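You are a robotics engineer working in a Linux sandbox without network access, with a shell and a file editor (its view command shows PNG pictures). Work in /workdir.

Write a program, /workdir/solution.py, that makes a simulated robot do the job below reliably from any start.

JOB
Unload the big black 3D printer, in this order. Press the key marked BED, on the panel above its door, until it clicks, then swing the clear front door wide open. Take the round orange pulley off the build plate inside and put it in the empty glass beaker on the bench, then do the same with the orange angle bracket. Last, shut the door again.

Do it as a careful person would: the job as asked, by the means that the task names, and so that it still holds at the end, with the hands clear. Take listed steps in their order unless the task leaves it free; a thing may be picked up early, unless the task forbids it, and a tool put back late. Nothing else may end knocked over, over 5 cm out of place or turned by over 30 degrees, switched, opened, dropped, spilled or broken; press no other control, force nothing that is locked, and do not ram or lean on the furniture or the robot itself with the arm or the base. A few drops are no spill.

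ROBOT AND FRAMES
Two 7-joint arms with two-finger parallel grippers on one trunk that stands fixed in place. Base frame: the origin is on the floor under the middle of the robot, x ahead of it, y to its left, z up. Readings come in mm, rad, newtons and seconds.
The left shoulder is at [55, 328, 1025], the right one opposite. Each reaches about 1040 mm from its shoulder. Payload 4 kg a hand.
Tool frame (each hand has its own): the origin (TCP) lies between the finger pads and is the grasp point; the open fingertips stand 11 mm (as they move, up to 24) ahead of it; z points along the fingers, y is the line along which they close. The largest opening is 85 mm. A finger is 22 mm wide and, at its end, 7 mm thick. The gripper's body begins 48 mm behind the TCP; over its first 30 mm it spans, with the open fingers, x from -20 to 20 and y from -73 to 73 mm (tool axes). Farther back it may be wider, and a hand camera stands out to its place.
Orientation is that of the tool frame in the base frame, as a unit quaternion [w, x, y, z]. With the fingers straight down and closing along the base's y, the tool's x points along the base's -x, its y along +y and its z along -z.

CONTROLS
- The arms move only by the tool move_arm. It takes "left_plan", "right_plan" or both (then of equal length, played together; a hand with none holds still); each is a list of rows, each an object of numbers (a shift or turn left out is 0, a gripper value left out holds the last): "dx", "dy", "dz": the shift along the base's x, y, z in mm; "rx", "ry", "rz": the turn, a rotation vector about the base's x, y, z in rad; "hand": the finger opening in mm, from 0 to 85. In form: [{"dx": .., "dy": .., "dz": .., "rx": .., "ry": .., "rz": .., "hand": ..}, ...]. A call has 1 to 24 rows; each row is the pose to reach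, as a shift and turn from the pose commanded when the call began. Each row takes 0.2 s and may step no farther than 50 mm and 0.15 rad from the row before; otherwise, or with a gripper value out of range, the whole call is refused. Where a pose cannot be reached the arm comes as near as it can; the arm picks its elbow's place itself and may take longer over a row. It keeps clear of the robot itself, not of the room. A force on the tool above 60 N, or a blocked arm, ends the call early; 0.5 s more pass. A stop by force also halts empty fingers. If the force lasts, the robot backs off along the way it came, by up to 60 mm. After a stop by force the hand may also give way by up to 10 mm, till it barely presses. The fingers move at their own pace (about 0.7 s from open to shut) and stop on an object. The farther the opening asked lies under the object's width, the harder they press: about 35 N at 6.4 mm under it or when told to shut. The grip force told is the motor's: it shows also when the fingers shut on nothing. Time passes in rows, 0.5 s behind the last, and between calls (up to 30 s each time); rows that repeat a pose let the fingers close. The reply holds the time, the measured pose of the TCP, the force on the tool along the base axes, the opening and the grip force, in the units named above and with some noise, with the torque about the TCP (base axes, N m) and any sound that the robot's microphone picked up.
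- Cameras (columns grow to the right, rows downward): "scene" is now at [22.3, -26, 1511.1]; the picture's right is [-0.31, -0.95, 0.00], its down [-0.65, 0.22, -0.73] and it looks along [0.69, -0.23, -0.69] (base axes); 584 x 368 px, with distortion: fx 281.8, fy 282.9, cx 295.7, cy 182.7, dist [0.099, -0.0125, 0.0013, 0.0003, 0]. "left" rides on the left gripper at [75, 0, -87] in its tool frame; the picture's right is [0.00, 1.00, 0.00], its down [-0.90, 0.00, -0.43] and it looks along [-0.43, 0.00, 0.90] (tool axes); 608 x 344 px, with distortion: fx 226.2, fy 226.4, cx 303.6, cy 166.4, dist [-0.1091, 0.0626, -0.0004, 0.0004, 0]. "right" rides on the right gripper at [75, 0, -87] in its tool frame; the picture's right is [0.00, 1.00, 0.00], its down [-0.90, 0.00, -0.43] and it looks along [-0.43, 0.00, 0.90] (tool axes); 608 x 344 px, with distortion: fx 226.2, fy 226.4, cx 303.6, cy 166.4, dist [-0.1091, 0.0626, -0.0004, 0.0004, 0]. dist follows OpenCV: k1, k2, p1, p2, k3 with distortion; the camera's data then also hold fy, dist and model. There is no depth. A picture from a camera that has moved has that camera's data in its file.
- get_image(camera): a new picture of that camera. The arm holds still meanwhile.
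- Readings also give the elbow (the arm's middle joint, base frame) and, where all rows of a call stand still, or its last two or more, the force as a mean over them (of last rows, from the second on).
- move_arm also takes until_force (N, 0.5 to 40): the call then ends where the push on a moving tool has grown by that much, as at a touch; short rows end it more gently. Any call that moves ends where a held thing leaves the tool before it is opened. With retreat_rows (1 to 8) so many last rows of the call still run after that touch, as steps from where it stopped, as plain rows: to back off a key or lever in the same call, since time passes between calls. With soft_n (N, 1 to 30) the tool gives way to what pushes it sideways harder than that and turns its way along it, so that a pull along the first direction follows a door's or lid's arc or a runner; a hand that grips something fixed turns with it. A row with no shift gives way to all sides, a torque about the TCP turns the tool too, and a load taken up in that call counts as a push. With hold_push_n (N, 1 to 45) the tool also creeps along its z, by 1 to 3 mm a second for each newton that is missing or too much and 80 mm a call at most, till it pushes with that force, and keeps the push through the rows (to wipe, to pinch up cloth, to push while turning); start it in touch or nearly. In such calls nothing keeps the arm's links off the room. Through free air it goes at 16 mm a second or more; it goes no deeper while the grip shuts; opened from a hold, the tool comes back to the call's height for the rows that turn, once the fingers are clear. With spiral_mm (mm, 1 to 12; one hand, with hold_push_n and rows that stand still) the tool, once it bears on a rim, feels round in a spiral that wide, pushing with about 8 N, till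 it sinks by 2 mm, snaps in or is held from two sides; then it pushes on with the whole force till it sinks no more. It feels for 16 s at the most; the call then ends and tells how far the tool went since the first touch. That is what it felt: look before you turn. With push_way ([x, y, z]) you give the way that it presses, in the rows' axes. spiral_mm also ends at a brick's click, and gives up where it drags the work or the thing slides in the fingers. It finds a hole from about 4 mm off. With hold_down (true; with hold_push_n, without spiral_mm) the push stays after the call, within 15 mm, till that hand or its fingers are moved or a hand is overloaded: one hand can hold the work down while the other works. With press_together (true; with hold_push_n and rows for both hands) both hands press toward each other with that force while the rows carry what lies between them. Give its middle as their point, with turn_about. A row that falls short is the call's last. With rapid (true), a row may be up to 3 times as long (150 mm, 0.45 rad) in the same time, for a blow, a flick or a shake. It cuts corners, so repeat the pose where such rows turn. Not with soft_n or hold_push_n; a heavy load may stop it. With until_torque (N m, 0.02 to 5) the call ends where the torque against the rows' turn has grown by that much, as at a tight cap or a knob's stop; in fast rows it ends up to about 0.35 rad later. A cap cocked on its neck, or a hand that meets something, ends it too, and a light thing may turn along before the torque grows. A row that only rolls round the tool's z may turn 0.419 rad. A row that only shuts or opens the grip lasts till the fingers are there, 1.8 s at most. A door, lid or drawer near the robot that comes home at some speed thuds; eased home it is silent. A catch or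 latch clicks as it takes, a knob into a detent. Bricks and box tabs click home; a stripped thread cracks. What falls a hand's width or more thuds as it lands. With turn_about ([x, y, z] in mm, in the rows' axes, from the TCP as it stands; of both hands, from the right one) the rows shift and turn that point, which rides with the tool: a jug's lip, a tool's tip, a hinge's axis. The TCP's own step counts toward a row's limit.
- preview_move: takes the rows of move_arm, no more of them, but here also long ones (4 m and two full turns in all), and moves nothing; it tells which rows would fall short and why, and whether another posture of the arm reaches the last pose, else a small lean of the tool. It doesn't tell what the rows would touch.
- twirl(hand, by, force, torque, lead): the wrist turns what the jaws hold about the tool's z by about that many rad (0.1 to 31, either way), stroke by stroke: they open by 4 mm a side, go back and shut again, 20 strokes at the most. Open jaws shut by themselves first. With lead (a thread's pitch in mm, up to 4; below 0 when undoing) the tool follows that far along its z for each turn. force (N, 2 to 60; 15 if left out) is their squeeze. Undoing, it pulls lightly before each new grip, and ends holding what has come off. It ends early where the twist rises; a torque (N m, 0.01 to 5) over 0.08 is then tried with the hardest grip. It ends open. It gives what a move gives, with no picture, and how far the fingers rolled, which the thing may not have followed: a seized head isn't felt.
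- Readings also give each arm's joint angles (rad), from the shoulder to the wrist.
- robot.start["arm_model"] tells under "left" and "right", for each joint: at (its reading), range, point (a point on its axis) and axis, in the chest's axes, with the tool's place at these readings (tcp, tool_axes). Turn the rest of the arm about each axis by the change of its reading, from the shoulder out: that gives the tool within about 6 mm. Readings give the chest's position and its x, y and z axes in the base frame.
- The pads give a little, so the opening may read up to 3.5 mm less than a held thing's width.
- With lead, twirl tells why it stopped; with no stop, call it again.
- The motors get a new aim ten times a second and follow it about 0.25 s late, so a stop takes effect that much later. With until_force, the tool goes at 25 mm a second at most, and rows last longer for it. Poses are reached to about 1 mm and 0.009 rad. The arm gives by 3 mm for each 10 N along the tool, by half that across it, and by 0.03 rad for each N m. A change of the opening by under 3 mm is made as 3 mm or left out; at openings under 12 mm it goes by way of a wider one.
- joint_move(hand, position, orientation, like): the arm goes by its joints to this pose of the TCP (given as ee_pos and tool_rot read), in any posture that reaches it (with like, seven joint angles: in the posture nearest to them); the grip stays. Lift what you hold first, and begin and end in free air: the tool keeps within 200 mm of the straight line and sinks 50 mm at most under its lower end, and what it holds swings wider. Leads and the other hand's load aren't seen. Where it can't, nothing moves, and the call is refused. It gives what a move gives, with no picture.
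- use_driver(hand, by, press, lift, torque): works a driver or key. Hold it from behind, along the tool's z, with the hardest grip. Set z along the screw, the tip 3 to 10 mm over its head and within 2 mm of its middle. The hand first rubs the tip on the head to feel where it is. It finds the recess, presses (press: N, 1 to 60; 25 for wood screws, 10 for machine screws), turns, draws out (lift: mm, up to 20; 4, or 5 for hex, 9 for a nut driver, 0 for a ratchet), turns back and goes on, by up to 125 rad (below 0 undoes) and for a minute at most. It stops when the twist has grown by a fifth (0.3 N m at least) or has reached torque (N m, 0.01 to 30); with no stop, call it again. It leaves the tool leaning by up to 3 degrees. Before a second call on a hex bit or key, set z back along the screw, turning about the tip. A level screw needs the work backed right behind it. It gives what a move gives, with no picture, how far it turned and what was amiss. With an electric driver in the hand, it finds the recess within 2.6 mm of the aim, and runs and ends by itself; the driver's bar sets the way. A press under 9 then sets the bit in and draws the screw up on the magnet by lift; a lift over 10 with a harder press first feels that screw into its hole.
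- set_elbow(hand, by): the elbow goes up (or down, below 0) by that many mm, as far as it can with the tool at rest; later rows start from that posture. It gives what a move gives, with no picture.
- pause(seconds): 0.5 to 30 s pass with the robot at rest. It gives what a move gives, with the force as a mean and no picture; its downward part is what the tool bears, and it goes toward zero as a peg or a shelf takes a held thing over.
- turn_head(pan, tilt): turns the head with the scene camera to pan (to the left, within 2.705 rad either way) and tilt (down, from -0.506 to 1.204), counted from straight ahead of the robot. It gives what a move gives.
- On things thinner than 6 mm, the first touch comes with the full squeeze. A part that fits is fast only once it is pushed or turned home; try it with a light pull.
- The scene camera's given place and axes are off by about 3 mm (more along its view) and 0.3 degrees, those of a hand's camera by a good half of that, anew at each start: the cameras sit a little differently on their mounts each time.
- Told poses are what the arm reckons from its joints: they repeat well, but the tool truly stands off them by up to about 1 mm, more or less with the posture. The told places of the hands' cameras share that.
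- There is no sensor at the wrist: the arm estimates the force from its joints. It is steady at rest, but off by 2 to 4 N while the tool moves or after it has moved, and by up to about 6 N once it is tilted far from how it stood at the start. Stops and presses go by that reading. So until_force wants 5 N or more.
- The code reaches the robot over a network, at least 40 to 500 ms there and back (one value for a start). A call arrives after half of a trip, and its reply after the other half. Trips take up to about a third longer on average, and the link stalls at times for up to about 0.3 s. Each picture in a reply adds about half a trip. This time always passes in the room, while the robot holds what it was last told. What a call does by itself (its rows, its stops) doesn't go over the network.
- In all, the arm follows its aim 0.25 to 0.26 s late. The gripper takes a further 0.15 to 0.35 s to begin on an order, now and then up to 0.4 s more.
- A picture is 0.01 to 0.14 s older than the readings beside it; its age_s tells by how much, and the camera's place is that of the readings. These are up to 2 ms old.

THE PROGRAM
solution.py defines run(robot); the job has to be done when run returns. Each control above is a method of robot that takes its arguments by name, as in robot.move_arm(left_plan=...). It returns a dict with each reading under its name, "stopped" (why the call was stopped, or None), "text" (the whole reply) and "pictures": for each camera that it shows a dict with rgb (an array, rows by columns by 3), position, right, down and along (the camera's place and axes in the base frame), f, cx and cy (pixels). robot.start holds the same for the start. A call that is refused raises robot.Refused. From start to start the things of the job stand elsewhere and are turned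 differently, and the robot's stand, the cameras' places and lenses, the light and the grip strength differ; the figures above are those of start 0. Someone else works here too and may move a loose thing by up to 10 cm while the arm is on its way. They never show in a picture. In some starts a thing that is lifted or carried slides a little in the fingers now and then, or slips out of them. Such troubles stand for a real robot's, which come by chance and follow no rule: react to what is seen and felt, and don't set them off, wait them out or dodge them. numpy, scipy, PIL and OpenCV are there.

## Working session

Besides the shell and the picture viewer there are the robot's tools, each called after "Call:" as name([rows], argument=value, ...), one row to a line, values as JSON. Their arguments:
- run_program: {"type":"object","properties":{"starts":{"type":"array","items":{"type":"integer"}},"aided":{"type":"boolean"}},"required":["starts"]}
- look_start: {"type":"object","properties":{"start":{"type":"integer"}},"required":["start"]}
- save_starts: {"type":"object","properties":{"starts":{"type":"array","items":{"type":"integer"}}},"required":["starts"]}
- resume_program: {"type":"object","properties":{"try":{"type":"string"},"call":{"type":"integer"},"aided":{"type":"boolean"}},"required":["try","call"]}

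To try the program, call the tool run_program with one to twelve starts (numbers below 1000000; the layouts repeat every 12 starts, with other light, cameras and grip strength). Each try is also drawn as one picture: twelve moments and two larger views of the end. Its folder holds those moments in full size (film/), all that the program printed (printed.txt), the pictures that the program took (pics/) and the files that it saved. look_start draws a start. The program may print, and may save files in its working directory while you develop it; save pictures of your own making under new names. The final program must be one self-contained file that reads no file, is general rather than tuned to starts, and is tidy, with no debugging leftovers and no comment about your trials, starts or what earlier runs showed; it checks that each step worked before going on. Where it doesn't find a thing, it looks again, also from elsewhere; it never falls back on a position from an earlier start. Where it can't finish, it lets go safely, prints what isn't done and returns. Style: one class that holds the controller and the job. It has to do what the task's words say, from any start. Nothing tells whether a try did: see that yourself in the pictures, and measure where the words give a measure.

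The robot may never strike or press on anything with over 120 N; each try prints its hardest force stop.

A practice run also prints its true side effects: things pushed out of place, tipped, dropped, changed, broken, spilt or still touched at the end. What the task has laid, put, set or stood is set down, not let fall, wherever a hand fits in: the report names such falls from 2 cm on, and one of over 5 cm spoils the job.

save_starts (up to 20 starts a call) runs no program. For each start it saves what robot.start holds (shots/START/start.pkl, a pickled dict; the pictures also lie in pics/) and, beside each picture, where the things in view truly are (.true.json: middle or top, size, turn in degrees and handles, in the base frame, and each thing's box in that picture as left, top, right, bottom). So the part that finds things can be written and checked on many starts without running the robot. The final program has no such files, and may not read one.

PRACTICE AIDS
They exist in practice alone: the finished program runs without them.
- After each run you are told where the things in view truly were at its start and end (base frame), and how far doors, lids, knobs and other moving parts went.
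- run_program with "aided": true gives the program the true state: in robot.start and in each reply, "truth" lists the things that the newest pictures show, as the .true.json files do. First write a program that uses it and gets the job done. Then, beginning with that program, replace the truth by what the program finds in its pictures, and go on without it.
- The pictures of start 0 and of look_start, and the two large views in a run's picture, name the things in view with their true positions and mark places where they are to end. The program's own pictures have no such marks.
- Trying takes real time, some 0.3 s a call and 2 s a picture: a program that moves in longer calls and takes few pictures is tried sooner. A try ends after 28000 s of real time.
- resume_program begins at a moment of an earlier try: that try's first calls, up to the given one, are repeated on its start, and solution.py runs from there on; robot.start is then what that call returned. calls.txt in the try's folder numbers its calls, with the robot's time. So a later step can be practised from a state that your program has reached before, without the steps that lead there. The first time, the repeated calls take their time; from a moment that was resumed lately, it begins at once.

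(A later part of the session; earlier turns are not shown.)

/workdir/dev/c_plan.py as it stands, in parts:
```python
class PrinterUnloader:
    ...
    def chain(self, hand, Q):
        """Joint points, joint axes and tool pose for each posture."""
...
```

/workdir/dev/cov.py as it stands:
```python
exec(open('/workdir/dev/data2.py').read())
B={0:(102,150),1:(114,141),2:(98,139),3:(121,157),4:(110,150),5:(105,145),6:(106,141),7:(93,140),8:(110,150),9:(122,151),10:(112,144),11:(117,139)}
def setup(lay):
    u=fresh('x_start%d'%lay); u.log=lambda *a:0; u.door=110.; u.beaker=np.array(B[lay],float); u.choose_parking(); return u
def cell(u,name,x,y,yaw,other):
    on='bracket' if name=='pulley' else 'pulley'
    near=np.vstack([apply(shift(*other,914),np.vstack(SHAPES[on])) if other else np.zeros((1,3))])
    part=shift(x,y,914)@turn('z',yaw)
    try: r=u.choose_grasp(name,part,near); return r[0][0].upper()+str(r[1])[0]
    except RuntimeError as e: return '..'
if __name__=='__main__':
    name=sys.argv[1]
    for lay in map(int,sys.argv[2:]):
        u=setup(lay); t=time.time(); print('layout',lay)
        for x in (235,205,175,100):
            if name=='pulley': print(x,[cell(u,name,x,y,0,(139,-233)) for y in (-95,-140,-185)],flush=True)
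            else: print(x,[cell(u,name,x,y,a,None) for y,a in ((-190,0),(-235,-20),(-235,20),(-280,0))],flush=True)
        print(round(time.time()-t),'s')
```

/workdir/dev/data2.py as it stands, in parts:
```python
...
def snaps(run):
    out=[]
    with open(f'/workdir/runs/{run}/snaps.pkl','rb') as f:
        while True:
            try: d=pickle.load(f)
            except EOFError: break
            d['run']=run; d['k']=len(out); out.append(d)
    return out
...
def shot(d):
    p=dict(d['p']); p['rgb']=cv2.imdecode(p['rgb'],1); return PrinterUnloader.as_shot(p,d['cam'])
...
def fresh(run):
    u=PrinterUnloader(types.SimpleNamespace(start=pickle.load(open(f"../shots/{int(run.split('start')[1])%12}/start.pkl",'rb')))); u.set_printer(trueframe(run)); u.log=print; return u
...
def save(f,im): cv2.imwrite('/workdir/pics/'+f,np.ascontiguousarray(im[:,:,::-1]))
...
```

```bash
cd /workdir; cat dev/a_head.py dev/d_move.py dev/x_dbg.py
```

```text
import itertools

import cv2
import numpy as np
from scipy import ndimage, optimize
from scipy.spatial.distance import cdist
from scipy.spatial.transform import Rotation

HANDS = ("left", "right")
OTHER = {"left": "right", "right": "left"}

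# The printer's frame: origin on the floor under the door's hinge, x into the printer, y to the left.
BENCH_Z, FLOOR_Z, PLATE_Z = 810.0, 862.0, 914.0
DOOR_WIDTH, DOOR_TOP, DOOR_MID_X = 376.0, 1163.0, 4.0
HANDLE = np.array([-7.0, -361.0, 1055.0])
KEY_Y = (-114.0, -137.0, -160.0, -198.0, -222.0)
KEY_X, KEY_Z, KEY_RADIUS = -5.0, 1213.0, 9.0

# Keep-out boxes as x, y and z ranges.
ROOM_BOXES = [
    [(12, 900), (-520, 2500), (0, 810)],       # bench
    [(0, 545), (0, 42), (810, 1310)],          # printer: left wall
    [(0, 545), (-418, -376), (810, 1310)],     # right wall
    [(-5, 545), (-376, 0), (1163, 1312)],      # panel and roof
    [(0, 545), (-376, 0), (810, 863)],         # floor
    [(78, 330), (-300, -76), (865, 914)],      # bed
    [(330, 545), (-376, 0), (865, 1163)],      # back
    [(110, 400), (-462, 86), (1240, 1275)],    # carrying handles
    [(10, 900), (-2500, -520), (0, 1270)],     # shelf to the right
    [(90, 900), (-2500, -540), (1270, 1700)],  # what stands on it
    [(-540, 60), (-1550, -880), (0, 720)],     # tool chest
    [(-320, -40), (-1250, -900), (0, 1220)],   # model on it
    [(92, 172), (228, 338), (1015, 1160)],     # display hand
    [(100, 165), (257, 322), (810, 1015)],     # its arm
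    [(-10, 900), (360, 2500), (810, 880)],     # flat things on the bench
    [(140, 900), (560, 2500), (810, 1080)],    # cartons
    [(400, 900), (300, 2500), (810, 1400)],    # display stand
    [(640, 900), (-2500, 2500), (0, 2500)],    # window
]
BESIDE_PRINTER_BOX = [[(12, 400), (42, 360), (810, 908)]]
DOOR_BOXES = [[(1, 7), (-DOOR_WIDTH, 0), (862, DOOR_TOP)], [(-16, 2), (-365, -357), (1010, 1100)]]
CROSSBAR_BOX = [[(-90, 165), (-470, 470), (0, 742)]]

# The robot as balls. Trunk: base frame. Arm: from joint, to joint, share of the way. Hand: tool frame.
TRUNK_BALLS = np.array([(-60, 0, z, 85) for z in range(780, 1460, 55)] + [(-20, 0, 1510, 120)]
                       + [(60, y, z, 52) for y in (-330, 330) for z in (780, 850, 920)], float)
ARM_BALLS = [(1, 3, 0.0, 66), (1, 3, 0.18, 54), (1, 3, 0.34, 50), (1, 3, 0.5, 50), (1, 3, 0.66, 50),
             (1, 3, 0.82, 54), (1, 3, 1.0, 64), (3, 5, 0.22, 54), (3, 5, 0.42, 46), (3, 5, 0.62, 42),
             (3, 5, 0.8, 46), (3, 5, 1.0, 54)]
HAND_BALLS = [(0, 0, -260, 48), (0, 0, -215, 43), (0, 0, -172, 43), (0, 0, -126, 42),
              (52, -25, -158, 26), (52, 25, -158, 26), (80, 0, -98, 26), (-42, 0, -100, 26),
              (0, -20, -72, 26), (0, 20, -72, 26)]
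CAMERA_ON_TOOL, CLEAR_SIGHT = np.array([75.0, 0.0, -87.0]), np.array([-0.18, 0.0, 0.984])
MOUNT_SPREAD = np.array([1.8, 1.8, 4.0, 0.2, 0.2, 0.2])
ARM_MARGIN, HAND_MARGIN, FINGER_MARGIN, SELF_MARGIN = 18.0, 9.0, 2.0, 22.0
JOINT_MARGIN, LEAST_AGILITY, GREATEST_SWIVEL = 0.12, 0.09, 70.0


def unit(v):
    v = np.asarray(v, float)
    return v / np.linalg.norm(v, axis=-1, keepdims=True)


def shift(x=0.0, y=0.0, z=0.0):
    T = np.eye(4)
    T[:3, 3] = x, y, z
    return T


def turn(axis, degrees):
    T = np.eye(4)
    T[:3, :3] = Rotation.from_euler(axis, degrees, degrees=True).as_matrix()
    return T


def apply(T, points):
    return np.asarray(points, float) @ T[:3, :3].T + T[:3, 3]


def aim(point, yaw, pitch, roll=0.0):
    """Tool pose at a point, fingers along yaw and pitched down; at roll 0 the camera is on top."""
    return shift(*point) @ turn("z", yaw) @ turn("y", 90 + pitch) @ turn("z", 180 + roll)


def door_frame(angle):
    return turn("z", -angle)


def rotation_between(A, B):
    """Rotation vectors that turn the poses A into the poses B."""
    return Rotation.from_matrix(B[..., :3, :3] @ np.swapaxes(A[..., :3, :3], -1, -2)).as_rotvec()


def blend(A, B, share):
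    T = np.eye(4)
    T[:3, :3] = Rotation.from_rotvec(share * rotation_between(A, B)).as_matrix() @ A[:3, :3]
    T[:3, 3] = A[:3, 3] + share * (B[:3, 3] - A[:3, 3])
    return T


def line(A, B, steps):
    return [blend(A, B, (i + 1) / steps) for i in range(steps)]


def tip_reach(gap):
    """How far the fingertips stand ahead of the TCP at this opening."""
    return float(np.interp(gap, [0, 20, 44, 65, 85], [24, 24, 22, 18, 11]))


def finger_balls(gap):
    """Balls round the fingers' links and round their pads, in the tool frame."""
    tip, half = tip_reach(gap), gap / 2
    knuckle = np.interp(gap, [0, 44, 85], [52, 60, 64])
    links = [(0, s * y, z, r) for s in (-1, 1) for y, z, r in
             ((half + 7, tip - 46, 14), (half + 22, tip - 53, 14),
              ((half + 22 + knuckle) / 2, tip - 72, 15), (knuckle, tip - 92, 15))]
    pads = [(x, s * (half + 4), tip - back, 6) for s in (-1, 1) for x in (-6, 6) for back in (5, 21)]
    return links, pads


def box_distance(points, boxes):
    """Distance from each point to the nearest box, below 0 inside."""
    boxes = np.asarray(boxes, np.float32)
    middle, half = boxes.mean(2), (boxes[..., 1] - boxes[..., 0]) / 2
    points = points.astype(np.float32)
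    dx, dy, dz = (np.abs(points[..., k, None] - middle[:, k]) - half[:, k] for k in range(3))
    outside = np.sqrt(np.maximum(dx, 0) ** 2 + np.maximum(dy, 0) ** 2 + np.maximum(dz, 0) ** 2)
    return (outside + np.minimum(np.maximum(np.maximum(dx, dy), dz), 0)).min(-1)


def ball_distance(points, balls):
    """Distance from each point to the nearest ball."""
    squared = (points ** 2).sum(-1)[..., None] + (balls[:, :3] ** 2).sum(-1) - 2 * points @ balls[:, :3].T
    return (np.sqrt(np.maximum(squared, 0)) - balls[:, 3]).min(-1)


    # ---------------------------------------------------------------- motion

    def call(self, control, **arguments):
        reply = getattr(self.robot, control)(**arguments)
        self.state.update(reply)
        self.heard = str(reply.get("heard", ""))
        return reply

    def force(self, hand):
        return self.to_room[:3, :3] @ self.state[hand + "_force"]

    def move(self, hand, poses, gap=None, speed=30.0, turn_speed=0.1, rest=0, **options):
        """Goes through the poses on straight lines, speed in mm a row. Returns why it stopped, or None."""
        way, last = [], self.aimed[hand]
        for goal in poses:
            goal = self.to_base @ goal
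            steps = max(np.linalg.norm(goal[:3, 3] - last[:3, 3]) / speed,
                        np.linalg.norm(rotation_between(last, goal)) / turn_speed, 1)
            way += line(last, goal, int(np.ceil(steps - 1e-6)))
            last = goal
        way += [last] * rest
        for k in range(0, len(way), 24):
            origin, rows = self.aimed[hand], []
            for T in way[k:k + 24]:
                values = np.r_[T[:3, 3] - origin[:3, 3], rotation_between(origin, T)]
                rows.append(dict(zip(("dx", "dy", "dz", "rx", "ry", "rz"), values.tolist())))
                if gap is not None:
                    rows[-1]["hand"] = float(gap)
            reply = self.call("move_arm", **{hand + "_plan": rows}, **options)
            short = next((str(v) for key, v in reply.items() if "out of reach" in key), None)
            if reply["stopped"] or short:
                if not options: self.show(hand,'   MOVE STOPPED %s %s'%(short,self.heard)) #DBG
                self.aimed[hand] = self.to_base @ self.tool(hand)
                return reply["stopped"] or short
            self.aimed[hand] = T
        return None

    def grip(self, hand, gap):
        self.move(hand, [], gap=gap, rest=4)
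        return self.gap(hand)

    def hop(self, hand, q):
        T = self.to_base @ self.chain(hand, q)[2][0]
        x, y, z, w = Rotation.from_matrix(T[:3, :3]).as_quat().tolist()
        reply = self.call("joint_move", hand=hand, position=T[:3, 3].tolist(), orientation=[w, x, y, z],
                          like=q.tolist())
        self.aimed[hand] = self.to_base @ self.tool(hand) if reply["stopped"] else T
        print(hand,*q.round(3),*self.joints(hand),file=open('hops.txt','a')) #DBG
        return reply["stopped"]

    def split_leg(self, hand, a, b):
        """Postures from a to b, so close together that the tool goes nearly straight from each to the next."""
        T = self.chain(hand, [a, (a + b) / 2, b])[2]
        straight = blend(T[0], T[2], 0.5)
        swerve = np.linalg.norm(rotation_between(T[1], straight))
        if (np.abs(b - a).max() < 1.0 and np.linalg.norm(T[1, :3, 3] - straight[:3, 3]) < 30
                and (self.load[hand] is None or swerve < 0.02)):
            return [b]
        return self.split_leg(hand, a, (a + b) / 2) + self.split_leg(hand, (a + b) / 2, b)

    def transit(self, hand, goal):
        """Goes by the joints to a posture, and plans anew where the arm strays. Tells whether it got there."""
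        for _ in range(4):
            route = self.plan_transit(hand, goal)
            if route is None:
                self.log('   no route') #DBG
                return False
            steps = route[:1] + [q for a, b in zip(route, route[1:]) for q in self.split_leg(hand, a, b)]
            for planned, q in zip(steps, steps[1:]):
                room, planned_room = (self.clearances(hand, np.linspace(start, q, 12)).min(0)
                                      for start in (self.joints(hand), planned))
                if (room < np.minimum(planned_room - 3, 5)).any():
                    self.log('   STRAYED',hand,room.min(),planned_room.min()) #DBG
                    break
                try:
                    if self.hop(hand, q):
                        self.show(hand,'   HOP STOPPED '+self.heard) #DBG
                        return False
                    if self.heard or np.abs(self.joints(hand)-q).max()>0.3: self.log('   HOP',hand,q,self.joints(hand)-q,self.heard) #DBG
                except self.robot.Refused:
                    self.log('   REFUSED',hand,self.joints(hand),q) #DBG
                    break
            else:
                return True
        return False

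    def begin(self, hand, paths, costs=None, seeds=2500, **situation):
        """Goes to the beginning of the best of these tool paths that works. Gives its index, or None."""
        tried = []
        for _, index, first, _ in self.rank_strokes(hand, paths, costs, seeds, **situation):
            if any(np.abs(first - other).max() < 0.35 for other in tried):
                continue
            if self.transit(hand, first) and self.works(hand, paths[index], **situation):
                return index
            self.log('   BEGIN failed',hand,index,np.abs(self.joints(hand)-first).max()) #DBG
            tried.append(first)
            if len(tried) == 6 or self.lost_load(hand):
                break
        self.log('   NO STROKE',hand,len(tried)) #DBG
        return None

    def lost_load(self, hand):
        """Whether the part that this hand carried has just left it."""
        lost = self.load[hand] is not None and self.grip(hand, 0) < 2
        if lost:
            self.load[hand] = None
            self.log('   LOST LOAD',hand,self.tool(hand)[:3,3]) #DBG
        return lost

    def park(self, hand):
        """Takes an arm out of the way, to its own side of the robot."""
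        if not self.parked[hand] and self.begin(hand, self.parking_paths(hand)) is None:
            raise RuntimeError(f"the {hand} arm finds no way back")
        self.parked[hand], self.parking[hand] = True, self.joints(hand)

    def take_turn(self, hand):
        self.park(OTHER[hand])
        self.parked[hand] = False

    known={}
    def log(self,*a):
        print(f"[{self.state['time']}]",*a,file=LOG,flush=True)
    def show(self,hand,tag=''):
        T=self.tool(hand); s=self.state
        self.log(f"{tag} {hand} P{T[:3,3].round(1)} F{self.force(hand).round(1)} gap {self.gap(hand)} gf {s[hand+'_grip_force']} stop {str(s['stopped'])[:90]}")
    def keep(self,picture,cam):
        import sys,pickle
        o={t['name']:t for t in self.state.get('truth',[])}; self.known.update(o); self.seen=o
        p=dict(picture); p['rgb']=cv2.imencode('.png',p['rgb'])[1]; f=sys._getframe(2); tag=[]
        while f.f_code.co_name!='run': tag.append(f.f_code.co_name); f=f.f_back
        with open('snaps.pkl','ab') as w: pickle.dump(dict(p=p,cam=cam,tag=tag,known=dict(self.known),seen=list(o),state={k:v for k,v in self.state.items() if k not in('pictures','text','truth')},to_base=self.to_base,door=self.door,load=dict(self.load),mounts=dict(self.mounts),beaker=self.beaker),w)
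    def tell(self,cam='scene'):
        if 'truth' not in self.state: return
        self.log('   truth',{n[-8:]:(apply(self.to_room,t['centre']).round(0).tolist(),t.get('now',t.get('tilt'))) for n,t in self.seen.items() if n in('printed pulley','printed bracket','lab beaker')})
    def perr(self):
        D=min((np.linalg.inv(shift(*p)@turn('z',y))@self.to_base for p,y in LAY.values()),key=lambda D:np.abs(D-np.eye(4)).sum())
        self.log('  printer err',(apply(D,PANEL_MIDDLE)-PANEL_MIDDLE)[:2].round(1),round(np.degrees(np.arctan2(D[1,0],D[0,0])),2))
    def terr(self,name,pose):
        t=getattr(self,'seen',{}).get('printed '+name)
        return '' if t is None else 'err %s tilt %s/%.0f'%((apply(pose,(0,0,10 if name=='pulley' else 17.5))-apply(self.to_room,t['centre'])).round(1),t['tilt'],np.degrees(np.arccos(np.clip(pose[2,2],-1,1))))
    def berr(self,m):
        t=self.known.get('lab beaker')
        return '' if t is None else 'err %s'%(m-apply(self.to_room,t['centre'])[:2]).round(1)
LAY={0:((531,-207),0),1:((731,143),0),2:((681,93),0),3:((631,143),0),4:((631,143),0),5:((681,93),0),6:((522,158),45),7:((581,93),0),8:((631,143),0),9:((486,264),45),10:((486,194),45),11:((416,264),45)}
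np.set_printoptions(precision=2,suppress=True,linewidth=170)
LOG=open('log.txt','w')
```

```bash
cd /workdir; ls runs | wc -l; ls runs | cut -d_ -f1 | uniq -c | tr '\n' ' '; echo; grep -l "held thing left" runs/*/log.txt; echo; for d in runs/01[5-9]* runs/02*; do grep -H "in hand" $d/log.txt | sed 's/  */ /g' | awk -v d=$d '{print}' | python3 -c "
import sys,re
for l in sys.stdin:
    m=re.search(r'\[([\d.]+)\] in hand ([\d.]+) \[(.*?)\] \[(.*?)\] ([\d.]+)',l)
    if not m: continue
    t=[float(x) for x in m.group(3).split()]; r=[float(x) for x in m.group(4).split()]
    # component across the sight line
    a=0.76*t[0]+0.65*t[2]
    if abs(a)>2.5 or max(map(abs,r))>7: print(l.split('/')[1],m.group(1),m.group(2),t,r,m.group(5),'across %.1f'%a, l.split('err')[1].strip() if 'err' in l else '')
"; done | cut -c1-200 | head -50
```

```text
68
      1 002       1 003       1 004       1 005       1 006       1 007       1 008       1 009       7 010       1 011       1 012       1 013       1 014       9 015       6 016       2 018       3 019       1 020       9 021       7 022      12 023 
runs/023_start124/log.txt
runs/023_start125/log.txt
runs/023_start129/log.txt

019_start100 191.6 0.99 [-0.01, 0.18, 1.58] [-0.3, 8.3, -0.4] 43.7 across 1.0 [ 1. -1.1 1.9] tilt 19/18
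019_start100 244.7 0.96 [-12.26, 0.42, 2.34] [1.1, 5.5, 0.5] 4.7 across -7.8 [-2.6 -0.6 4.2] tilt 0/6
019_start100 263.7 0.87 [-6.34, -1.02, 2.02] [1.6, 7.6, 0.2] 4.7 across -3.5 [-1.4 5.9 -0.5] tilt 69/69
021_start109 346.7 0.82 [-12.72, 0.69, 8.18] [0.2, -9.4, -0.9] 4.9 across -4.4 [ 0.9 0.5 -1.4] tilt 70/72
021_start115 396.2 0.93 [-6.56, -0.23, 4.59] [-0.5, -10.0, -0.4] 5.2 across -2.0 [ 5.8 -1.5 -2. ] tilt 68/69
021_start118 244.1 0.99 [-6.59, 2.75, 0.84] [-1.3, 4.2, -1.8] 41.9 across -4.5 [ 1.4 -0.1 5.3] tilt 39/27
021_start118 304.0 0.98 [0.2, -0.03, -6.14] [1.0, -0.2, 0.2] 5.0 across -3.8 [-3.1 -0.6 6.3] tilt 4/1
022_start3 306.7 0.94 [-12.2, 0.03, 0.15] [1.2, 4.9, 0.8] 4.9 across -9.2 [-2.7 -0.4 6.2] tilt 0/5
023_start120 300.4 0.93 [-6.34, 0.74, -0.95] [0.6, -13.5, -1.2] 4.8 across -5.4 
023_start123 285.6 0.98 [-2.84, -2.19, 2.0] [1.2, 11.8, 1.3] 42.8 across -0.9 
023_start123 369.4 0.95 [-9.23, 0.28, -0.44] [2.7, -14.2, 0.1] 4.8 across -7.3 
023_start126 278.1 0.92 [-2.51, 0.77, 8.21] [1.3, 2.9, -1.6] 4.8 across 3.4 
023_start128 348.7 0.92 [-7.52, 0.69, 2.35] [1.1, -8.1, 0.3] 5.1 across -4.2 
023_start129 225.1 1.0 [2.14, -0.34, -0.51] [0.0, 8.2, 0.3] 42.5 across 1.3 
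023_start129 301.8 0.98 [4.26, -0.27, -5.96] [-1.1, 7.2, 2.1] 4.8 across -0.6 
023_start129 321.7 0.91 [-7.72, -0.51, 4.48] [3.8, -10.0, -2.3] 4.8 across -3.0 
```

```bash
cd /workdir; ls runs/023_start124 runs/023_start124/film | head -40; tail -5 runs/023_start124/hops.txt; grep -n "" runs/023_start124/calls.txt | awk -F'[ :]+' '{print}' | sed -n '/26[0-9]\.[0-9] s/,/29[0-9]\.[0-9] s/p' | cut -c1-200 | head -40
```

```text
runs/023_start124:
calls.txt
film
film.png
hops.txt
log.txt
pics
printed.txt
snaps.pkl
solution.py

runs/023_start124/film:
00_0s.png
01_14s.png
02_39s.png
03_66s.png
04_82s.png
05_109s.png
06_133s.png
07_169s.png
08_200s.png
09_242s.png
10_302s.png
11_337s.png
left 0.734 0.414 -0.24 1.731 -2.166 -0.73 1.574 0.726 0.417 -0.255 1.73 -2.159 -0.74 1.56
left 0.752 0.173 -0.18 1.378 -2.29 -1.514 1.655 0.742 0.176 -0.194 1.374 -2.288 -1.518 1.653
left 0.223 0.326 -0.313 1.395 -2.265 -1.337 1.882 0.216 0.328 -0.326 1.395 -2.258 -1.339 1.876
left -0.237 0.443 -0.713 1.476 -2.368 -1.133 2.251 -0.239 0.447 -0.724 1.475 -2.356 -1.141 2.238
left -0.697 0.56 -1.113 1.557 -2.47 -0.928 2.619 -0.707 0.576 -1.148 1.557 -2.433 -0.946 2.588
130:130 261.8 s move_arm
131:131 261.9 s get_image
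132:132 262.9 s move_arm
133:133 264.8 s move_arm
134:134 267.6 s move_arm
135:135 269.1 s move_arm
136:136 269.2 s get_image
137:137 273.4 s joint_move
138:138 274.7 s joint_move
139:139 276.8 s joint_move
140:140 278.2 s joint_move
141:141 279.6 s joint_move
142:142 281.0 s joint_move
143:143 283.2 s joint_move
144:144 286.1 s joint_move
145:145 287.9 s joint_move
146:146 289.5 s joint_move
147:147 290.9 s move_arm
```

```bash
cd /workdir; cat dev/c_plan.py; cat dev/data2.py | head -60
```

```text
class PrinterUnloader:
    def __init__(self, robot):
        self.robot = robot
        self.state = dict(robot.start)
        self.rng = np.random.default_rng(0)
        self.models = {hand: self.read_arm_model(hand) for hand in HANDS}
        self.to_base = np.eye(4)
        self.to_room = np.eye(4)
        self.door = 0.0
        self.beaker = None
        self.load = {hand: None for hand in HANDS}
        self.parked = {hand: False for hand in HANDS}
        self.parking = {hand: self.joints(hand) for hand in HANDS}
        self.heard = ""
        self.mounts = {camera: np.zeros(6) for camera in HANDS + ("scene",)}
        self.sightings = []
        self.way_back = None
        self.aimed = {hand: self.tool(hand) for hand in HANDS}

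    # ---------------------------------------------------------------- kinematics

    def read_arm_model(self, hand):
        model = self.state["arm_model"][hand]
        chest = shift(*self.state["chest position"])
        chest[:3, :3] = np.array(self.state["chest axes"]).T
        tool = shift(*model["tcp"])
        tool[:3, :3] = Rotation.from_matrix(np.array(model["tool_axes"]).T).as_matrix()
        axes = unit(np.array(model["axis"]) @ chest[:3, :3].T)
        low, high = np.array(model["range"]).T
        return {"at": np.array(model["at"]), "low": low, "high": high, "tool": chest @ tool, "axes": axes,
                "points": apply(chest, model["point"]), "cross": [np.cross(np.eye(3), a) for a in axes]}

    def set_printer(self, to_base):
        self.to_base, self.to_room = to_base, np.linalg.inv(to_base)

    def joints(self, hand):
        return np.array(self.state[hand + "_joint angles"], float)

    def gap(self, hand):
        return float(self.state[hand + "_finger_gap"])

    def tool(self, hand):
        w, x, y, z = self.state[hand + "_tool_rot"]
        T = shift(*self.state[hand + "_ee_pos"])
        T[:3, :3] = Rotation.from_quat([x, y, z, w]).as_matrix()
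        return self.to_room @ T

    def chain(self, hand, Q):
        """Joint points, joint axes and tool pose for each posture."""
        model, Q = self.models[hand], np.atleast_2d(Q)
        R = np.tile(self.to_room[:3, :3], (len(Q), 1, 1))
        t = np.tile(self.to_room[:3, 3], (len(Q), 1))
        points, axes = np.empty((2, len(Q), 7, 3))
        for j, K in enumerate(model["cross"]):
            points[:, j], axes[:, j] = R @ model["points"][j] + t, R @ model["axes"][j]
            angle = (Q[:, j] - model["at"][j])[:, None, None]
            R = R @ (np.eye(3) + np.sin(angle) * K + (1 - np.cos(angle)) * (K @ K))
            t = points[:, j] - R @ model["points"][j]
        T = np.tile(np.eye(4), (len(Q), 1, 1))
        T[:, :3, :3], T[:, :3, 3] = R, t
        return points, axes, T @ model["tool"]

    @staticmethod
    def joint_effects(points, axes, T):
        """The tool's shift (in units of 300 mm) and turn for a turn of each joint."""
        return np.concatenate([np.cross(axes, T[:, None, :3, 3] - points) / 300, axes], 2)

    def agility(self, hand, Q):
        """How far each posture is from a singular one, in which the arm can't hold the tool steady."""
        Jt = self.joint_effects(*self.chain(hand, Q))
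        return np.sqrt(np.abs(np.linalg.eigvalsh(np.swapaxes(Jt, 1, 2) @ Jt)[:, 0]))

    def swivel(self, hand, Q):
        """By how many degrees the elbow is swung aside from straight up; the arm shuns postures with much."""
        shoulder, elbow, wrist = np.moveaxis(self.chain(hand, Q)[0][:, 1::2], 1, 0)
        normal, level = (unit(np.cross(wrist - shoulder, way)) for way in (elbow - shoulder, (0, 0, 1)))
        return np.degrees(np.arccos(np.clip((normal * level).sum(1), -1, 1)))

    def solve(self, hand, goals, Q, rounds):
        """Postures that reach the goals by the least joint motion from Q, and which of them got there."""
        model, Q = self.models[hand], np.array(np.atleast_2d(Q), float)
        goals = np.broadcast_to(goals, (len(Q), 4, 4))
        size, active = np.ones(len(Q)), np.arange(len(Q))
        for _ in range(rounds):
            if not len(active):
                break
            points, axes, T = self.chain(hand, Q[active])
            error = np.hstack([(goals[active, :3, 3] - T[:, :3, 3]) / 300, rotation_between(T, goals[active])])
            size[active] = np.linalg.norm(error, axis=1)
            Jt = self.joint_effects(points, axes, T)
            damping = (1e-5 + 0.05 * size[active] ** 2)[:, None, None] * np.eye(6)
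            step = Jt @ np.linalg.solve(np.swapaxes(Jt, 1, 2) @ Jt + damping, error[..., None])
            Q[active] = np.clip(Q[active] + step[..., 0], model["low"], model["high"])
            active = active[size[active] > 1e-3]
        return Q, size < 3e-3

    def joint_room(self, hand, Q):
        model = self.models[hand]
        return np.minimum(Q - model["low"], model["high"] - Q).min(-1)

    # ---------------------------------------------------------------- clearance

    def hand_balls(self, hand, T, gap, touching=False):
        """Centres (per tool pose), radii and wanted margins of the balls round a hand and its load."""
        fine, pads = finger_balls(gap)
        if not touching:
            fine = fine + pads + ([] if self.load[hand] is None else [self.load[hand]])
        balls = np.array(HAND_BALLS + fine, float)
        centres = balls[:, :3] @ np.swapaxes(T[:, :3, :3], 1, 2) + T[:, None, :3, 3]
        return centres, balls[:, 3], np.repeat([HAND_MARGIN, FINGER_MARGIN], [len(HAND_BALLS), len(fine)])

    def arm_balls(self, hand, Q, gap, touching=False):
        """The same for the whole arm, per posture."""
        points, _, T = self.chain(hand, Q)
        centres, radii, margins = self.hand_balls(hand, T, gap, touching)
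        on_arm = np.stack([points[:, a] * (1 - share) + points[:, b] * share for a, b, share, _ in ARM_BALLS], 1)
        return (np.concatenate([on_arm, centres], 1), np.r_[[ball[3] for ball in ARM_BALLS], radii],
                np.r_[[ARM_MARGIN] * len(ARM_BALLS), margins])

    def room_clearance(self, centres, radii, margins, door, touching):
        distance = np.minimum(box_distance(centres, ROOM_BOXES + ([] if touching else BESIDE_PRINTER_BOX)),
                              box_distance(apply(door_frame(-door), centres), DOOR_BOXES))
        return distance - radii - margins

    def clearances(self, hand, Q, gap=None, door=None, touching=False, partner_parked=False):
        """Per posture, the room in mm that each ball has beyond its margin, to the room and to the robot.
        The pads may touch if so told."""
        centres, radii, margins = self.arm_balls(hand, Q, self.gap(hand) if gap is None else gap, touching)
        room = self.room_clearance(centres, radii, margins, self.door if door is None else door, touching)
        other = OTHER[hand]
        other_centres, other_radii, _ = self.arm_balls(
            other, self.parking[other] if partner_parked else self.joints(other), self.gap(other))
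        body = np.vstack([np.c_[apply(self.to_room, TRUNK_BALLS[:, :3]), TRUNK_BALLS[:, 3]],
                          np.c_[other_centres[0], other_radii]])
        free = np.minimum(ball_distance(centres[:, 3:], body),
                          box_distance(apply(self.to_base, centres[:, 3:]), CROSSBAR_BOX)) - radii[3:]
        wrist = len(ARM_BALLS) - 1
        own = np.linalg.norm(centres[:, wrist:, None] - centres[:, None, :5], axis=-1) - radii[wrist:, None] - radii[:5]
        return np.hstack([room, free - SELF_MARGIN, own.min(2) - SELF_MARGIN])

    # ---------------------------------------------------------------- planning

    def rate_postures(self, hand, Q, **situation):
        """1 where a posture has ample room to the world and to the joints' ends, below 0 where it has too little."""
        return np.minimum.reduce([np.ones(len(Q)), self.clearances(hand, Q, **situation).min(1) / 20,
                                  (self.joint_room(hand, Q) - JOINT_MARGIN) / 0.25,
                                  (self.agility(hand, Q) - LEAST_AGILITY) / 0.1,
                                  (GREATEST_SWIVEL - self.swivel(hand, Q)) / 18])

    def follow(self, hand, paths, Q, doors=None, **situation):
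        """Plays tool paths from the postures Q as the arm would: worst rating on the way and last posture."""
        Q, rating = np.array(np.atleast_2d(Q), float), np.ones(len(paths))
        for k in range(paths.shape[1]):
            alive = np.flatnonzero(rating > -1)
            if not len(alive):
                break
            if doors is not None:
                situation["door"] = doors[k]
            reached, ok = self.solve(hand, paths[alive, k], Q[alive], 5)
            ok &= np.abs(reached - Q[alive]).max(1) < 0.5
            Q[alive] = reached
            rating[alive] = np.where(ok, np.minimum(rating[alive], self.rate_postures(hand, reached, **situation)), -9)
        return rating, Q

    def rank_strokes(self, hand, paths, costs=None, seeds=2000, **situation):
        """For alternative tool paths: (cost, index, first posture, last posture) of those that work, best first."""
        paths, model = np.array(paths), self.models[hand]
        fitting, touching = np.arange(len(paths)), situation.get("touching", False)
        for k in (-1, 0):
            if len(fitting):
                balls = self.hand_balls(hand, paths[fitting, k], situation.get("gap", self.gap(hand)), touching)
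                room = self.room_clearance(*balls, situation.get("doors", [self.door])[k], touching)
                fitting = fitting[room.min(1) >= 0]
        if not len(fitting):
            return []
        index = np.repeat(fitting, max(12, seeds // len(fitting)))
        Q = self.rng.uniform(model["low"], model["high"], (len(index), 7))
        Q[:, 1] *= 0.6
        Q, ok = self.solve(hand, paths[index, 0], Q, 25)
        ok &= self.joint_room(hand, Q) > JOINT_MARGIN
        index, Q = index[ok], Q[ok]
        rating, last = self.follow(hand, paths[index], Q, **situation)
        travel = np.abs(Q - self.joints(hand))
        cost = 1 - rating + 0.08 * travel.max(1) + 0.03 * travel.sum(1)
        if costs is not None:
            cost += np.asarray(costs)[index]
        return [(cost[k], index[k], Q[k], last[k]) for k in np.argsort(cost) if rating[k] >= 0]

    def works(self, hand, path, **situation):
        """Whether the arm can follow this tool path from the posture that it is in."""
        return self.follow(hand, np.array([path]), self.joints(hand), **situation)[0][0] > -0.25

    def hands_for(self, paths, costs=None, **situation):
        """The hands that can follow one of these tool paths, the better one first."""
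        best = {hand: self.rank_strokes(hand, paths, costs, partner_parked=True, **situation) for hand in HANDS}
        return sorted((hand for hand in HANDS if best[hand]), key=lambda h: best[h][0][0] + 0.3 * self.parked[h])

    def parking_paths(self, hand):
        side = 1 if hand == "left" else -1
        spots = [(60 + 330 * np.cos(a), side * 330 * (1 + np.sin(a)), z) for a in (1.5, 1.9, 2.3) for z in (1150, 1280)]
        return [[self.to_room @ aim(spot, yaw, 75)] for spot in spots for yaw in (-90, 0, 90, 180)]

    def choose_parking(self):
        for hand in HANDS:
            for _, _, posture, _ in self.rank_strokes(hand, self.parking_paths(hand))[:1]:
                self.parking[hand] = posture

    def plan_transit(self, hand, goal):
        """Postures from here to the goal with free straight legs between them, or None."""
        ends = np.array([self.joints(hand), goal])
        end_room = np.minimum(self.clearances(hand, ends), 15) - 2
        agility = min(LEAST_AGILITY, 0.8 * self.agility(hand, ends).min())
        end_swivel = self.swivel(hand, ends).max() + 4
        for extra, swivel in ((20, 55), (6, 55), (6, GREATEST_SWIVEL + 10)):
            def allowed(Q):
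                away = np.abs(Q[:, None] - ends).max(2, keepdims=True)
                need = np.minimum((end_room + 60 * np.maximum(away - 0.08, 0)).min(1), extra)
                return ((self.clearances(hand, Q) >= need).all(1) & (self.agility(hand, Q) >= agility)
                        & (self.swivel(hand, Q) <= max(swivel, end_swivel)))

            def free(a, b):
                Q = np.linspace(a, b, int(np.linalg.norm(b - a) / 0.03) + 5)
                return allowed(Q[2::5]).all() and allowed(Q).all()

            if free(*ends):
                return list(ends)
            route = self.grow_trees(self.models[hand], ends, allowed, free)
            if route is not None:
                return self.shorten(route, free)
        return None

    def grow_trees(self, model, ends, allowed, free):
        """Grows a tree of postures from each end till they meet; gives the way through them, or None."""
        nodes, parents = [ends[:1], ends[1:]], [[None], [None]]

        def branch(side, node):
            return [] if node is None else branch(side, parents[side][node]) + [nodes[side][node]]

        for n in range(120):
            side = n % 2
            mine, theirs = nodes[side], nodes[1 - side]
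            centres = np.vstack([self.rng.choice(mine, 10), self.rng.choice(theirs, 6)])
            targets = np.clip(centres + self.rng.normal(0, 0.3 + n / 150, centres.shape),
                              model["low"] + 0.15, model["high"] - 0.15)
            near = cdist(targets, mine).argmin(1)
            step = unit(targets - mine[near]) * np.minimum(np.linalg.norm(targets - mine[near], axis=1), 0.5)[:, None] / 16
            Q = mine[near, None] + step[:, None] * np.arange(1, 17)[:, None]
            steps = np.cumprod(allowed(Q.reshape(-1, 7)).reshape(-1, 16), 1).sum(1)
            grown = np.flatnonzero(steps > 2)
            if not len(grown):
                continue
            new = Q[grown, steps[grown] - 2]
            nodes[side] = np.vstack([mine, new])
            parents[side] += near[grown].tolist()
            apart = cdist(new, theirs)
            for k in np.argsort(apart.min(1))[:4]:
                if free(new[k], theirs[apart[k].argmin()]):
                    route = branch(side, len(mine) + k) + branch(1 - side, apart[k].argmin())[::-1]
                    return route[::-1] if side else route
        return None

    def shorten(self, route, free):
        for _ in range(80):
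            a, b = np.sort(self.rng.uniform(0, len(route) - 1, 2))
            i, j = int(a), int(b)
            p, q = route[i] + (a - i) * (route[i + 1] - route[i]), route[j] + (b - j) * (route[j + 1] - route[j])
            if j > i and free(p, q):
                route = route[:i + 1] + [p, q] + route[j + 1:]
        kept = [0]
        while kept[-1] < len(route) - 1:
            kept.append(next(j for j in range(len(route) - 1, kept[-1], -1)
                             if j == kept[-1] + 1 or free(route[kept[-1]], route[j])))
        return [route[k] for k in kept]

import pickle,time,types,sys,glob,os
os.chdir('/workdir/dev')
exec(''.join(open(f).read() for f in('a_head.py','b_parts.py','c_plan.py','d_move.py','e_see.py','g_job.py','x_dbg.py')))
def snaps(run):
    out=[]
    with open(f'/workdir/runs/{run}/snaps.pkl','rb') as f:
        while True:
            try: d=pickle.load(f)
            except EOFError: break
            d['run']=run; d['k']=len(out); out.append(d)
    return out
def runs(pat='015_*'): return sorted(p.split('/')[-2] for p in glob.glob(f'/workdir/runs/{pat}/snaps.pkl'))
def shot(d):
    p=dict(d['p']); p['rgb']=cv2.imdecode(p['rgb'],1); return PrinterUnloader.as_shot(p,d['cam'])
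def trueframe(run):
    (x,y),yaw=LAY[int(run.split('start')[1])%12]; return shift(x,y)@turn('z',yaw)
def fresh(run):
    u=PrinterUnloader(types.SimpleNamespace(start=pickle.load(open(f"../shots/{int(run.split('start')[1])%12}/start.pkl",'rb')))); u.set_printer(trueframe(run)); u.log=print; return u
def perr(u,run):
    D=np.linalg.inv(trueframe(run))@u.to_base; return np.r_[(apply(D,PANEL_MIDDLE)-PANEL_MIDDLE)[:2],np.degrees(np.arctan2(D[1,0],D[0,0]))].round(2)
def save(f,im): cv2.imwrite('/workdir/pics/'+f,np.ascontiguousarray(im[:,:,::-1]))
def vw(u,d):
    u.state.update(d['state']); return u.mark_up(shot(d))
def truepose(u,d,name):
    t=d['known']['printed '+name]; return u.to_room@shift(*t['centre'])@turn('z',t['yaw']+90)@shift(z=-t['size'][2]/2)
def draw(v,name=None,pose=None,rim=None,sc=2):
    im=(255*v['rgb']).astype('uint8'); im[v['hidden']]//=2; im=cv2.resize(im,None,fx=sc,fy=sc)
    for o in v['outlines']:
        p=((o+.5)*sc).astype(int); im[p[:,1],p[:,0]]=(0,255,0)
    if pose is not None:
        for pc in SHAPES[name]: cv2.polylines(im,[cv2.convexHull(((project(v,apply(pose,pc))+.5)*sc).astype('int32'))],True,(0,0,255),1)
    if rim is not None:
        for p in project(v,RIM_RADIUS*CIRCLE+(*rim,BEAKER_RIM_Z)): cv2.circle(im,tuple(((p+.5)*sc).astype(int).tolist()),1,(255,0,0),-1)
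    return im
```

```bash
cd /workdir; cat dev/e_see.py; cat dev/mock.py
```

```text
    # ---------------------------------------------------------------- seeing

    def snap(self, camera):
        picture = self.call("get_image", camera=camera)["pictures"][camera]
        self.keep(picture,camera) #DBG
        return self.as_shot(picture, camera)

    @staticmethod
    def as_shot(picture, camera):
        told = shift(*picture["position"])
        told[:3, :3] = Rotation.from_matrix(np.array([picture[k] for k in ("right", "down", "along")]).T).as_matrix()
        lens = np.array([[picture["f"], 0, picture["cx"] - 0.5],
                         [0, picture.get("fy", picture["f"]), picture["cy"] - 0.5], [0, 0, 1]])
        return {"camera": camera, "told": told, "lens": lens, "dist": np.array(picture.get("dist", np.zeros(5)), float),
                "rgb": np.sqrt(np.asarray(picture["rgb"], np.float32) / 255)}

    def view(self, shot, to_room=None, mount=None):
        """A shot with its camera's pose in the printer's frame, corrected for how the camera sits on its mount."""
        mount = self.mounts[shot["camera"]] if mount is None else mount
        correction = shift(*mount[:3])
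        correction[:3, :3] = Rotation.from_rotvec(np.radians(mount[3:])).as_matrix()
        return {**shot, "pose": (self.to_room if to_room is None else to_room) @ shot["told"] @ correction}

    def mark_up(self, shot):
        """The view of a new shot, with the pixels that the robot hides, the orange ones and their outlines."""
        view, camera = self.view(shot), shot["camera"]
        if camera in HANDS:
            gap = self.gap(camera)
            flanks = [(x, s * (gap / 2 + out), tip_reach(gap) - back, radius) for s in (-1, 1) for x in (-4, 4)
                      for out, back, radius in ((5, 13, 7), (8, 22, 9), (11, 33, 11))]
            balls = np.array(sum(finger_balls(gap), flanks), float)
            balls[:, :3] = apply(self.tool(camera), balls[:, :3])
        else:
            arms = [self.arm_balls(hand, self.joints(hand), self.gap(hand)) for hand in HANDS]
            balls = np.vstack([np.c_[centres[0], radii] for centres, radii, _ in arms])
        view["hidden"], view["orange"] = hidden_by(view, balls), orange_mask(view)
        view["outlines"] = outlines(view)
        return view

    def survey(self, shots):
        """Refines the printer's place and the hand cameras' mounts by these further shots of the panel."""
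        earlier = self.sightings
        for reach in (24, 8):
            found = [(shot, find_landmarks(self.view(shot), reach)) for shot in shots]
            self.sightings = earlier + [(shot, marks) for shot, marks in found if len(marks) >= 3]
            if len(self.sightings) == len(earlier):
                return False
            self.adjust()
        return True

    def adjust(self):
        def unpack(x):
            return self.to_base @ shift(*x[:2]) @ turn("z", x[2]), dict(zip(HANDS, x[3:].reshape(2, 6)))

        def misfits(x):
            to_base, mounts = unpack(x)
            off = np.concatenate([
                (project(self.view(shot, np.linalg.inv(to_base), mounts[shot["camera"]]), marks[:, :3]) - marks[:, 3:])
                for shot, marks in self.sightings]).ravel() / 0.4
            return np.r_[off / (1 + (off / 2) ** 2) ** 0.25, x[:3] / (10, 10, 1), x[3:] / np.tile(MOUNT_SPREAD, 2)]

        fit = optimize.least_squares(misfits, np.zeros(15), method="lm")
        to_base, mounts = unpack(fit.x)
        self.set_printer(to_base)
        self.mounts.update(mounts)
        self.fitq=(round(fit.cost,1),len(fit.fun)-15) #DBG

    def look(self, camera):
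        return self.mark_up(self.snap(camera))

    def look_at(self, hand, target, attitudes, stations):
        """Views of a point from one of these attitudes, one from each station (distance, angle aside).
        With no hand given, the handier one looks. No views if none gets there."""
        tours = [[aim(target, *attitude) @ turn("x", aside) @ shift(*-(CAMERA_ON_TOOL + distance * CLEAR_SIGHT))
                  for distance, aside in stations] for attitude in attitudes]
        paths = [sum((line(a, b, 3) for a, b in zip(tour, tour[1:])), tour[:1]) for tour in tours]
        costs = [abs(roll) / 400 for _, _, roll in attitudes]
        for hand in [hand] if hand else self.hands_for(paths, costs):
            self.take_turn(hand)
            index = self.begin(hand, paths, costs)
            if index is not None:
                return [self.look(hand) for pose in tours[index] if not self.move(hand, [pose])]
        return []

    def find_printer(self):
        """Finds the printer by its panel: with the head as it is, then turned, then with the hands raised."""
        for raised in (False, True):
            for hand in HANDS if raised else ():
                self.move(hand, [shift(-80, 0, 200) @ self.tool(hand)], until_force=10)
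            for pan in (None, 0.0, -0.7, 0.7, -1.4, 1.4):
                if pan is not None:
                    self.call("turn_head", pan=pan, tilt=0.6)
                frame, match = search_panel(self.look("scene"))
                self.log('panel',pan,round(match,2)) #DBG
                if match > 0.8:
                    self.set_printer(frame)
                    self.choose_parking()
                    self.perr() #DBG
                    return
        raise RuntimeError("the printer is not to be seen")

    def calibrate(self, hand):
        """Has this hand's camera survey the panel, unless it has done so."""
        if any(shot["camera"] == hand for shot, _ in self.sightings):
            return
        for stations in ([(230, -15), (200, 0), (230, 15)], [(210, -7), (210, 7)], [(260, 0)]):
            if self.survey(self.look_at(hand, PANEL_MIDDLE, PANEL_SIGHTS, stations)):
                self.log('calibrated',hand,len(stations),self.mounts[hand],self.fitq); self.perr() #DBG
                return
        raise RuntimeError(f"the {hand} camera does not find the panel")

    def find_beaker(self, hand=None):
        spots = [(130, 170), (200, 150), (90, 250), (300, 170), (130, 400)]
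        for spot in spots if self.beaker is None else [self.beaker] + spots:
            views = self.look_at(hand, (*spot, BEAKER_RIM_Z), SIGHTS_FROM_ABOVE, [(260, -4), (260, 4)])
            if views:
                middle, shown, found = search_rim(views, spot, 130)
                self.log('beaker',spot,middle,round(shown,2),round(found,2)) #DBG
                if shown > 0.5 and found > 0.5:
                    self.beaker = middle
                    return
        raise RuntimeError("the beaker is not to be seen")

    def find_part(self, name):
        """The pose in which a part lies, and points of the loose things that are near it."""
        sights = [((170, -188, PLATE_Z), PLATE_SIGHTS, 330), ((190, -188, PLATE_Z), PLATE_SIGHTS, 240),
                  ((40, -188, FLOOR_Z), SIGHTS_FROM_ABOVE, 300), ((110, 150, BENCH_Z), SIGHTS_FROM_ABOVE, 350)]
        for target, attitudes, distance in sights:
            views = self.look_at(None, target, attitudes, [(distance, -4), (distance, 4)])
            parts = {other: search_part(views, other) for other in SHAPES}
            self.log('parts',LAST[-2:],{k:v if v is None else (v[:3,3],v[:3,0],v[:3,2]) for k,v in parts.items()}) #DBG
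            part = parts.pop(name)
            if part is not None and np.linalg.norm(part[:2, 3] - self.beaker) > BEAKER_OUTER:
                near = [apply(pose, np.vstack(SHAPES[other])) for other, pose in parts.items() if pose is not None]
                glass = [BEAKER_OUTER * CIRCLE + (*self.beaker, z) for z in np.linspace(BENCH_Z, BEAKER_RIM_Z, 6)]
                return part, np.vstack(near + glass)
        raise RuntimeError(f"the {name} is not to be seen")

__name__='x'; exec(open('/workdir/dev/cov.py').read())
fit_part=lambda v,n,p,*a:(p,1.0)
class Mock(PrinterUnloader):
    def __init__(s,lay,seed=0,quiet=False):
        super().__init__(types.SimpleNamespace(start=pickle.load(open(f'../shots/{lay}/start.pkl','rb')),Refused=KeyError)); s.lay=lay; s.rng=np.random.default_rng(seed); s.n=0; s.state['stopped']=None
        s.true={'pulley':shift(139,-143,914),'bracket':shift(139,-233,914)}; s.b=np.array(B[lay],float); s.sw=[]; s.notes=[]; s.w=8; s.fitq=0; s.maxsw=0
    def log(s,*a):
        t=' '.join(map(str,a)).strip()
        if any(k in t for k in('STR','no route','BEGIN','NO STROKE',"[('",'None')) and 'approach' not in t: s.notes.append(t[:60])
        if t.startswith('place 0'): s.notes.append(str(s.info))
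    def show(s,*a): pass
    def tell(s,*a): pass
    def perr(s,*a): pass
    def setq(s,h,q):
        s.state[h+'_joint angles']=q; T=s.to_base@s.chain(h,q)[2][0]; s.state[h+'_ee_pos']=T[:3,3]; s.state[h+'_tool_rot']=np.roll(Rotation.from_matrix(T[:3,:3]).as_quat(),1)
    def hop(s,h,q):
        s.heard=''; s.n+=1; s.setq(h,q); s.aimed[h]=s.to_base@s.tool(h); s.sw.append(s.swivel(h,q)[0])
    def move(s,h,poses,gap=None,**o):
        s.heard='click' if o.get('until_force') else ''
        if o.get('until_force') and s.door==0 and o['speed']==2: return 'touch'
        for g in poses:
            a=s.tool(h)
            for T in line(a,g,int(np.linalg.norm(a[:3,3]-g[:3,3])/15)+1):
                q,ok=s.solve(h,T,s.joints(h),10); s.setq(h,q[0]); s.maxsw=max(s.maxsw,s.swivel(h,q)[0])
                if not ok[0]: s.notes.append('!! unreachable')
        s.aimed[h]=s.to_base@s.tool(h)
        if gap is not None: s.state[h+'_finger_gap']=max(gap,s.w)
    def find_printer(s): s.set_printer(shift(*LAY[s.lay][0])@turn('z',LAY[s.lay][1])); s.choose_parking()
    def snap(s,h): return {'camera':h}
    look=snap
    def survey(s,shots): s.sightings+=[(x,0) for x in shots]; return bool(shots)
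    def find_beaker(s,c=0): assert s.look_at(None,(130,170,BEAKER_RIM_Z),SIGHTS_FROM_ABOVE,[(260,-4),(260,4)]); s.beaker=s.b
    def find_part(s,n):
        if not s.look_at(None,(170,-188,PLATE_Z),PLATE_SIGHTS,[(330,-4),(330,4)]): s.notes.append('NO PLATE VIEW')
        return s.true[n],(apply(s.true['bracket'],np.vstack(SHAPES['bracket'])) if n=='pulley' else np.zeros((1,3)))
    def choose_grasp(s,*a): r=super().choose_grasp(*a); s.w=r[1]; s.notes.append(r[0]); return r
    def held_pose(s,n,h,v,i): return i
    def follow_beaker(s,v): return True
    def landed(s,h,poses,e): s.move(h,poses[::-1]); s.w=8; return True
for arg in sys.argv[1:]:
    lay,seed=(list(map(int,arg.split(':')))+[0])[:2]
    t=time.time(); u=Mock(lay,seed); u.work()
    print('==',arg,u.n,'hops',round(time.time()-t),'s','sw>55:',(np.array(u.sw)>55).sum(),'max',round(max(u.sw)),round(u.maxsw),'|'.join(u.notes).replace("'",'').replace(' ',''),flush=True)
```

```bash
cd /workdir/dev; cat > t40.py <<'E'
__name__='x'; exec(open('/workdir/dev/data2.py').read())
run=sys.argv[1]; u=fresh(run); L=open(f'../runs/{run}/hops.txt').read().split('\n')[:-1]
for l in L[-int(sys.argv[2]):]:
    w=l.split(); q=np.array(w[8:],float); T=u.chain(w[0],q)[2][0]
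    print(w[0],T[:3,3].round(0),'gravity in tool',(-T[2,:3]).round(2),'z',T[:3,2].round(2))
E
python3 t40.py 023_start124 12; cat > t41.py <<'E'
__name__='x'; exec(open('/workdir/dev/data2.py').read())
ims=[]
for a in sys.argv[1:]:
    run,tag=a.split(':'); u=fresh(run)
    for d in snaps(run):
        if tag in d['tag'][:3] and 'find_part' not in d['tag'] and 'calibrate' not in d['tag']:
            ims.append((255*shot(d)['rgb'][100:344,150:460]).astype('uint8')); print(run,d['k'],d['state']['time'],d['tag'][:3])
while len(ims)%4: ims.append(ims[0]*0)
save('t41.png',np.vstack([np.hstack(ims[i:i+4]) for i in range(0,len(ims),4)]))
E
python3 t41.py 023_start124:pick 023_start125:pick | cut -c1-100
```

```text
left [  79.  219. 1360.] gravity in tool [-1.    0.01 -0.09] z [0.99 0.12 0.09]
left [  46.   51. 1426.] gravity in tool [-0.94 -0.22 -0.24] z [ 0.97 -0.05  0.24]
left [ -59. -171. 1346.] gravity in tool [-0.9  -0.43 -0.05] z [ 0.93 -0.37  0.05]
left [ -63. -230. 1136.] gravity in tool [-0.93 -0.32  0.21] z [ 0.91 -0.35 -0.21]
left [-109. -231.  952.] gravity in tool [-0.92 -0.09  0.38] z [ 0.89 -0.25 -0.38]
left [ -62. -171.  960.] gravity in tool [-0.97 -0.02  0.26] z [ 0.96 -0.07 -0.26]
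left [  43. -178.  947.] gravity in tool [-0.91 -0.03  0.42] z [ 0.9  -0.07 -0.42]
left [-109. -173. 1007.] gravity in tool [-0.64 -0.06  0.76] z [ 0.64 -0.07 -0.76]
left [-137.    4. 1237.] gravity in tool [-0.73  0.    0.68] z [ 0.63  0.38 -0.68]
left [ -30.  159. 1160.] gravity in tool [-0.67  0.18  0.72] z [ 0.47  0.52 -0.72]
left [ -13.  165. 1062.] gravity in tool [-0.45  0.17  0.88] z [ 0.39  0.27 -0.88]
left [  -7.  168. 1038.] gravity in tool [-0.42 -0.06  0.9 ] z [ 0.42 -0.07 -0.9 ]
023_start124 12 256.5 ['look', 'pick', 'unload']
023_start124 13 258.7 ['look', 'pick', 'unload']
023_start124 14 261.8 ['look', 'pick', 'unload']
023_start124 15 269.1 ['look', 'pick', 'unload']
023_start125 9 207.2 ['look', 'pick', 'unload']
023_start125 10 209.6 ['look', 'pick', 'unload']
023_start125 11 212.2 ['look', 'pick', 'unload']
023_start125 12 219.3 ['look', 'pick', 'unload']
023_start125 20 282.3 ['look', 'pick', 'unload']
023_start125 21 284.7 ['look', 'pick', 'unload']
023_start125 22 287.3 ['look', 'pick', 'unload']
023_start125 25 313.8 ['look', 'pick', 'unload']
023_start125 26 316.2 ['look', 'pick', 'unload']
023_start125 27 318.7 ['look', 'pick', 'unload']
```

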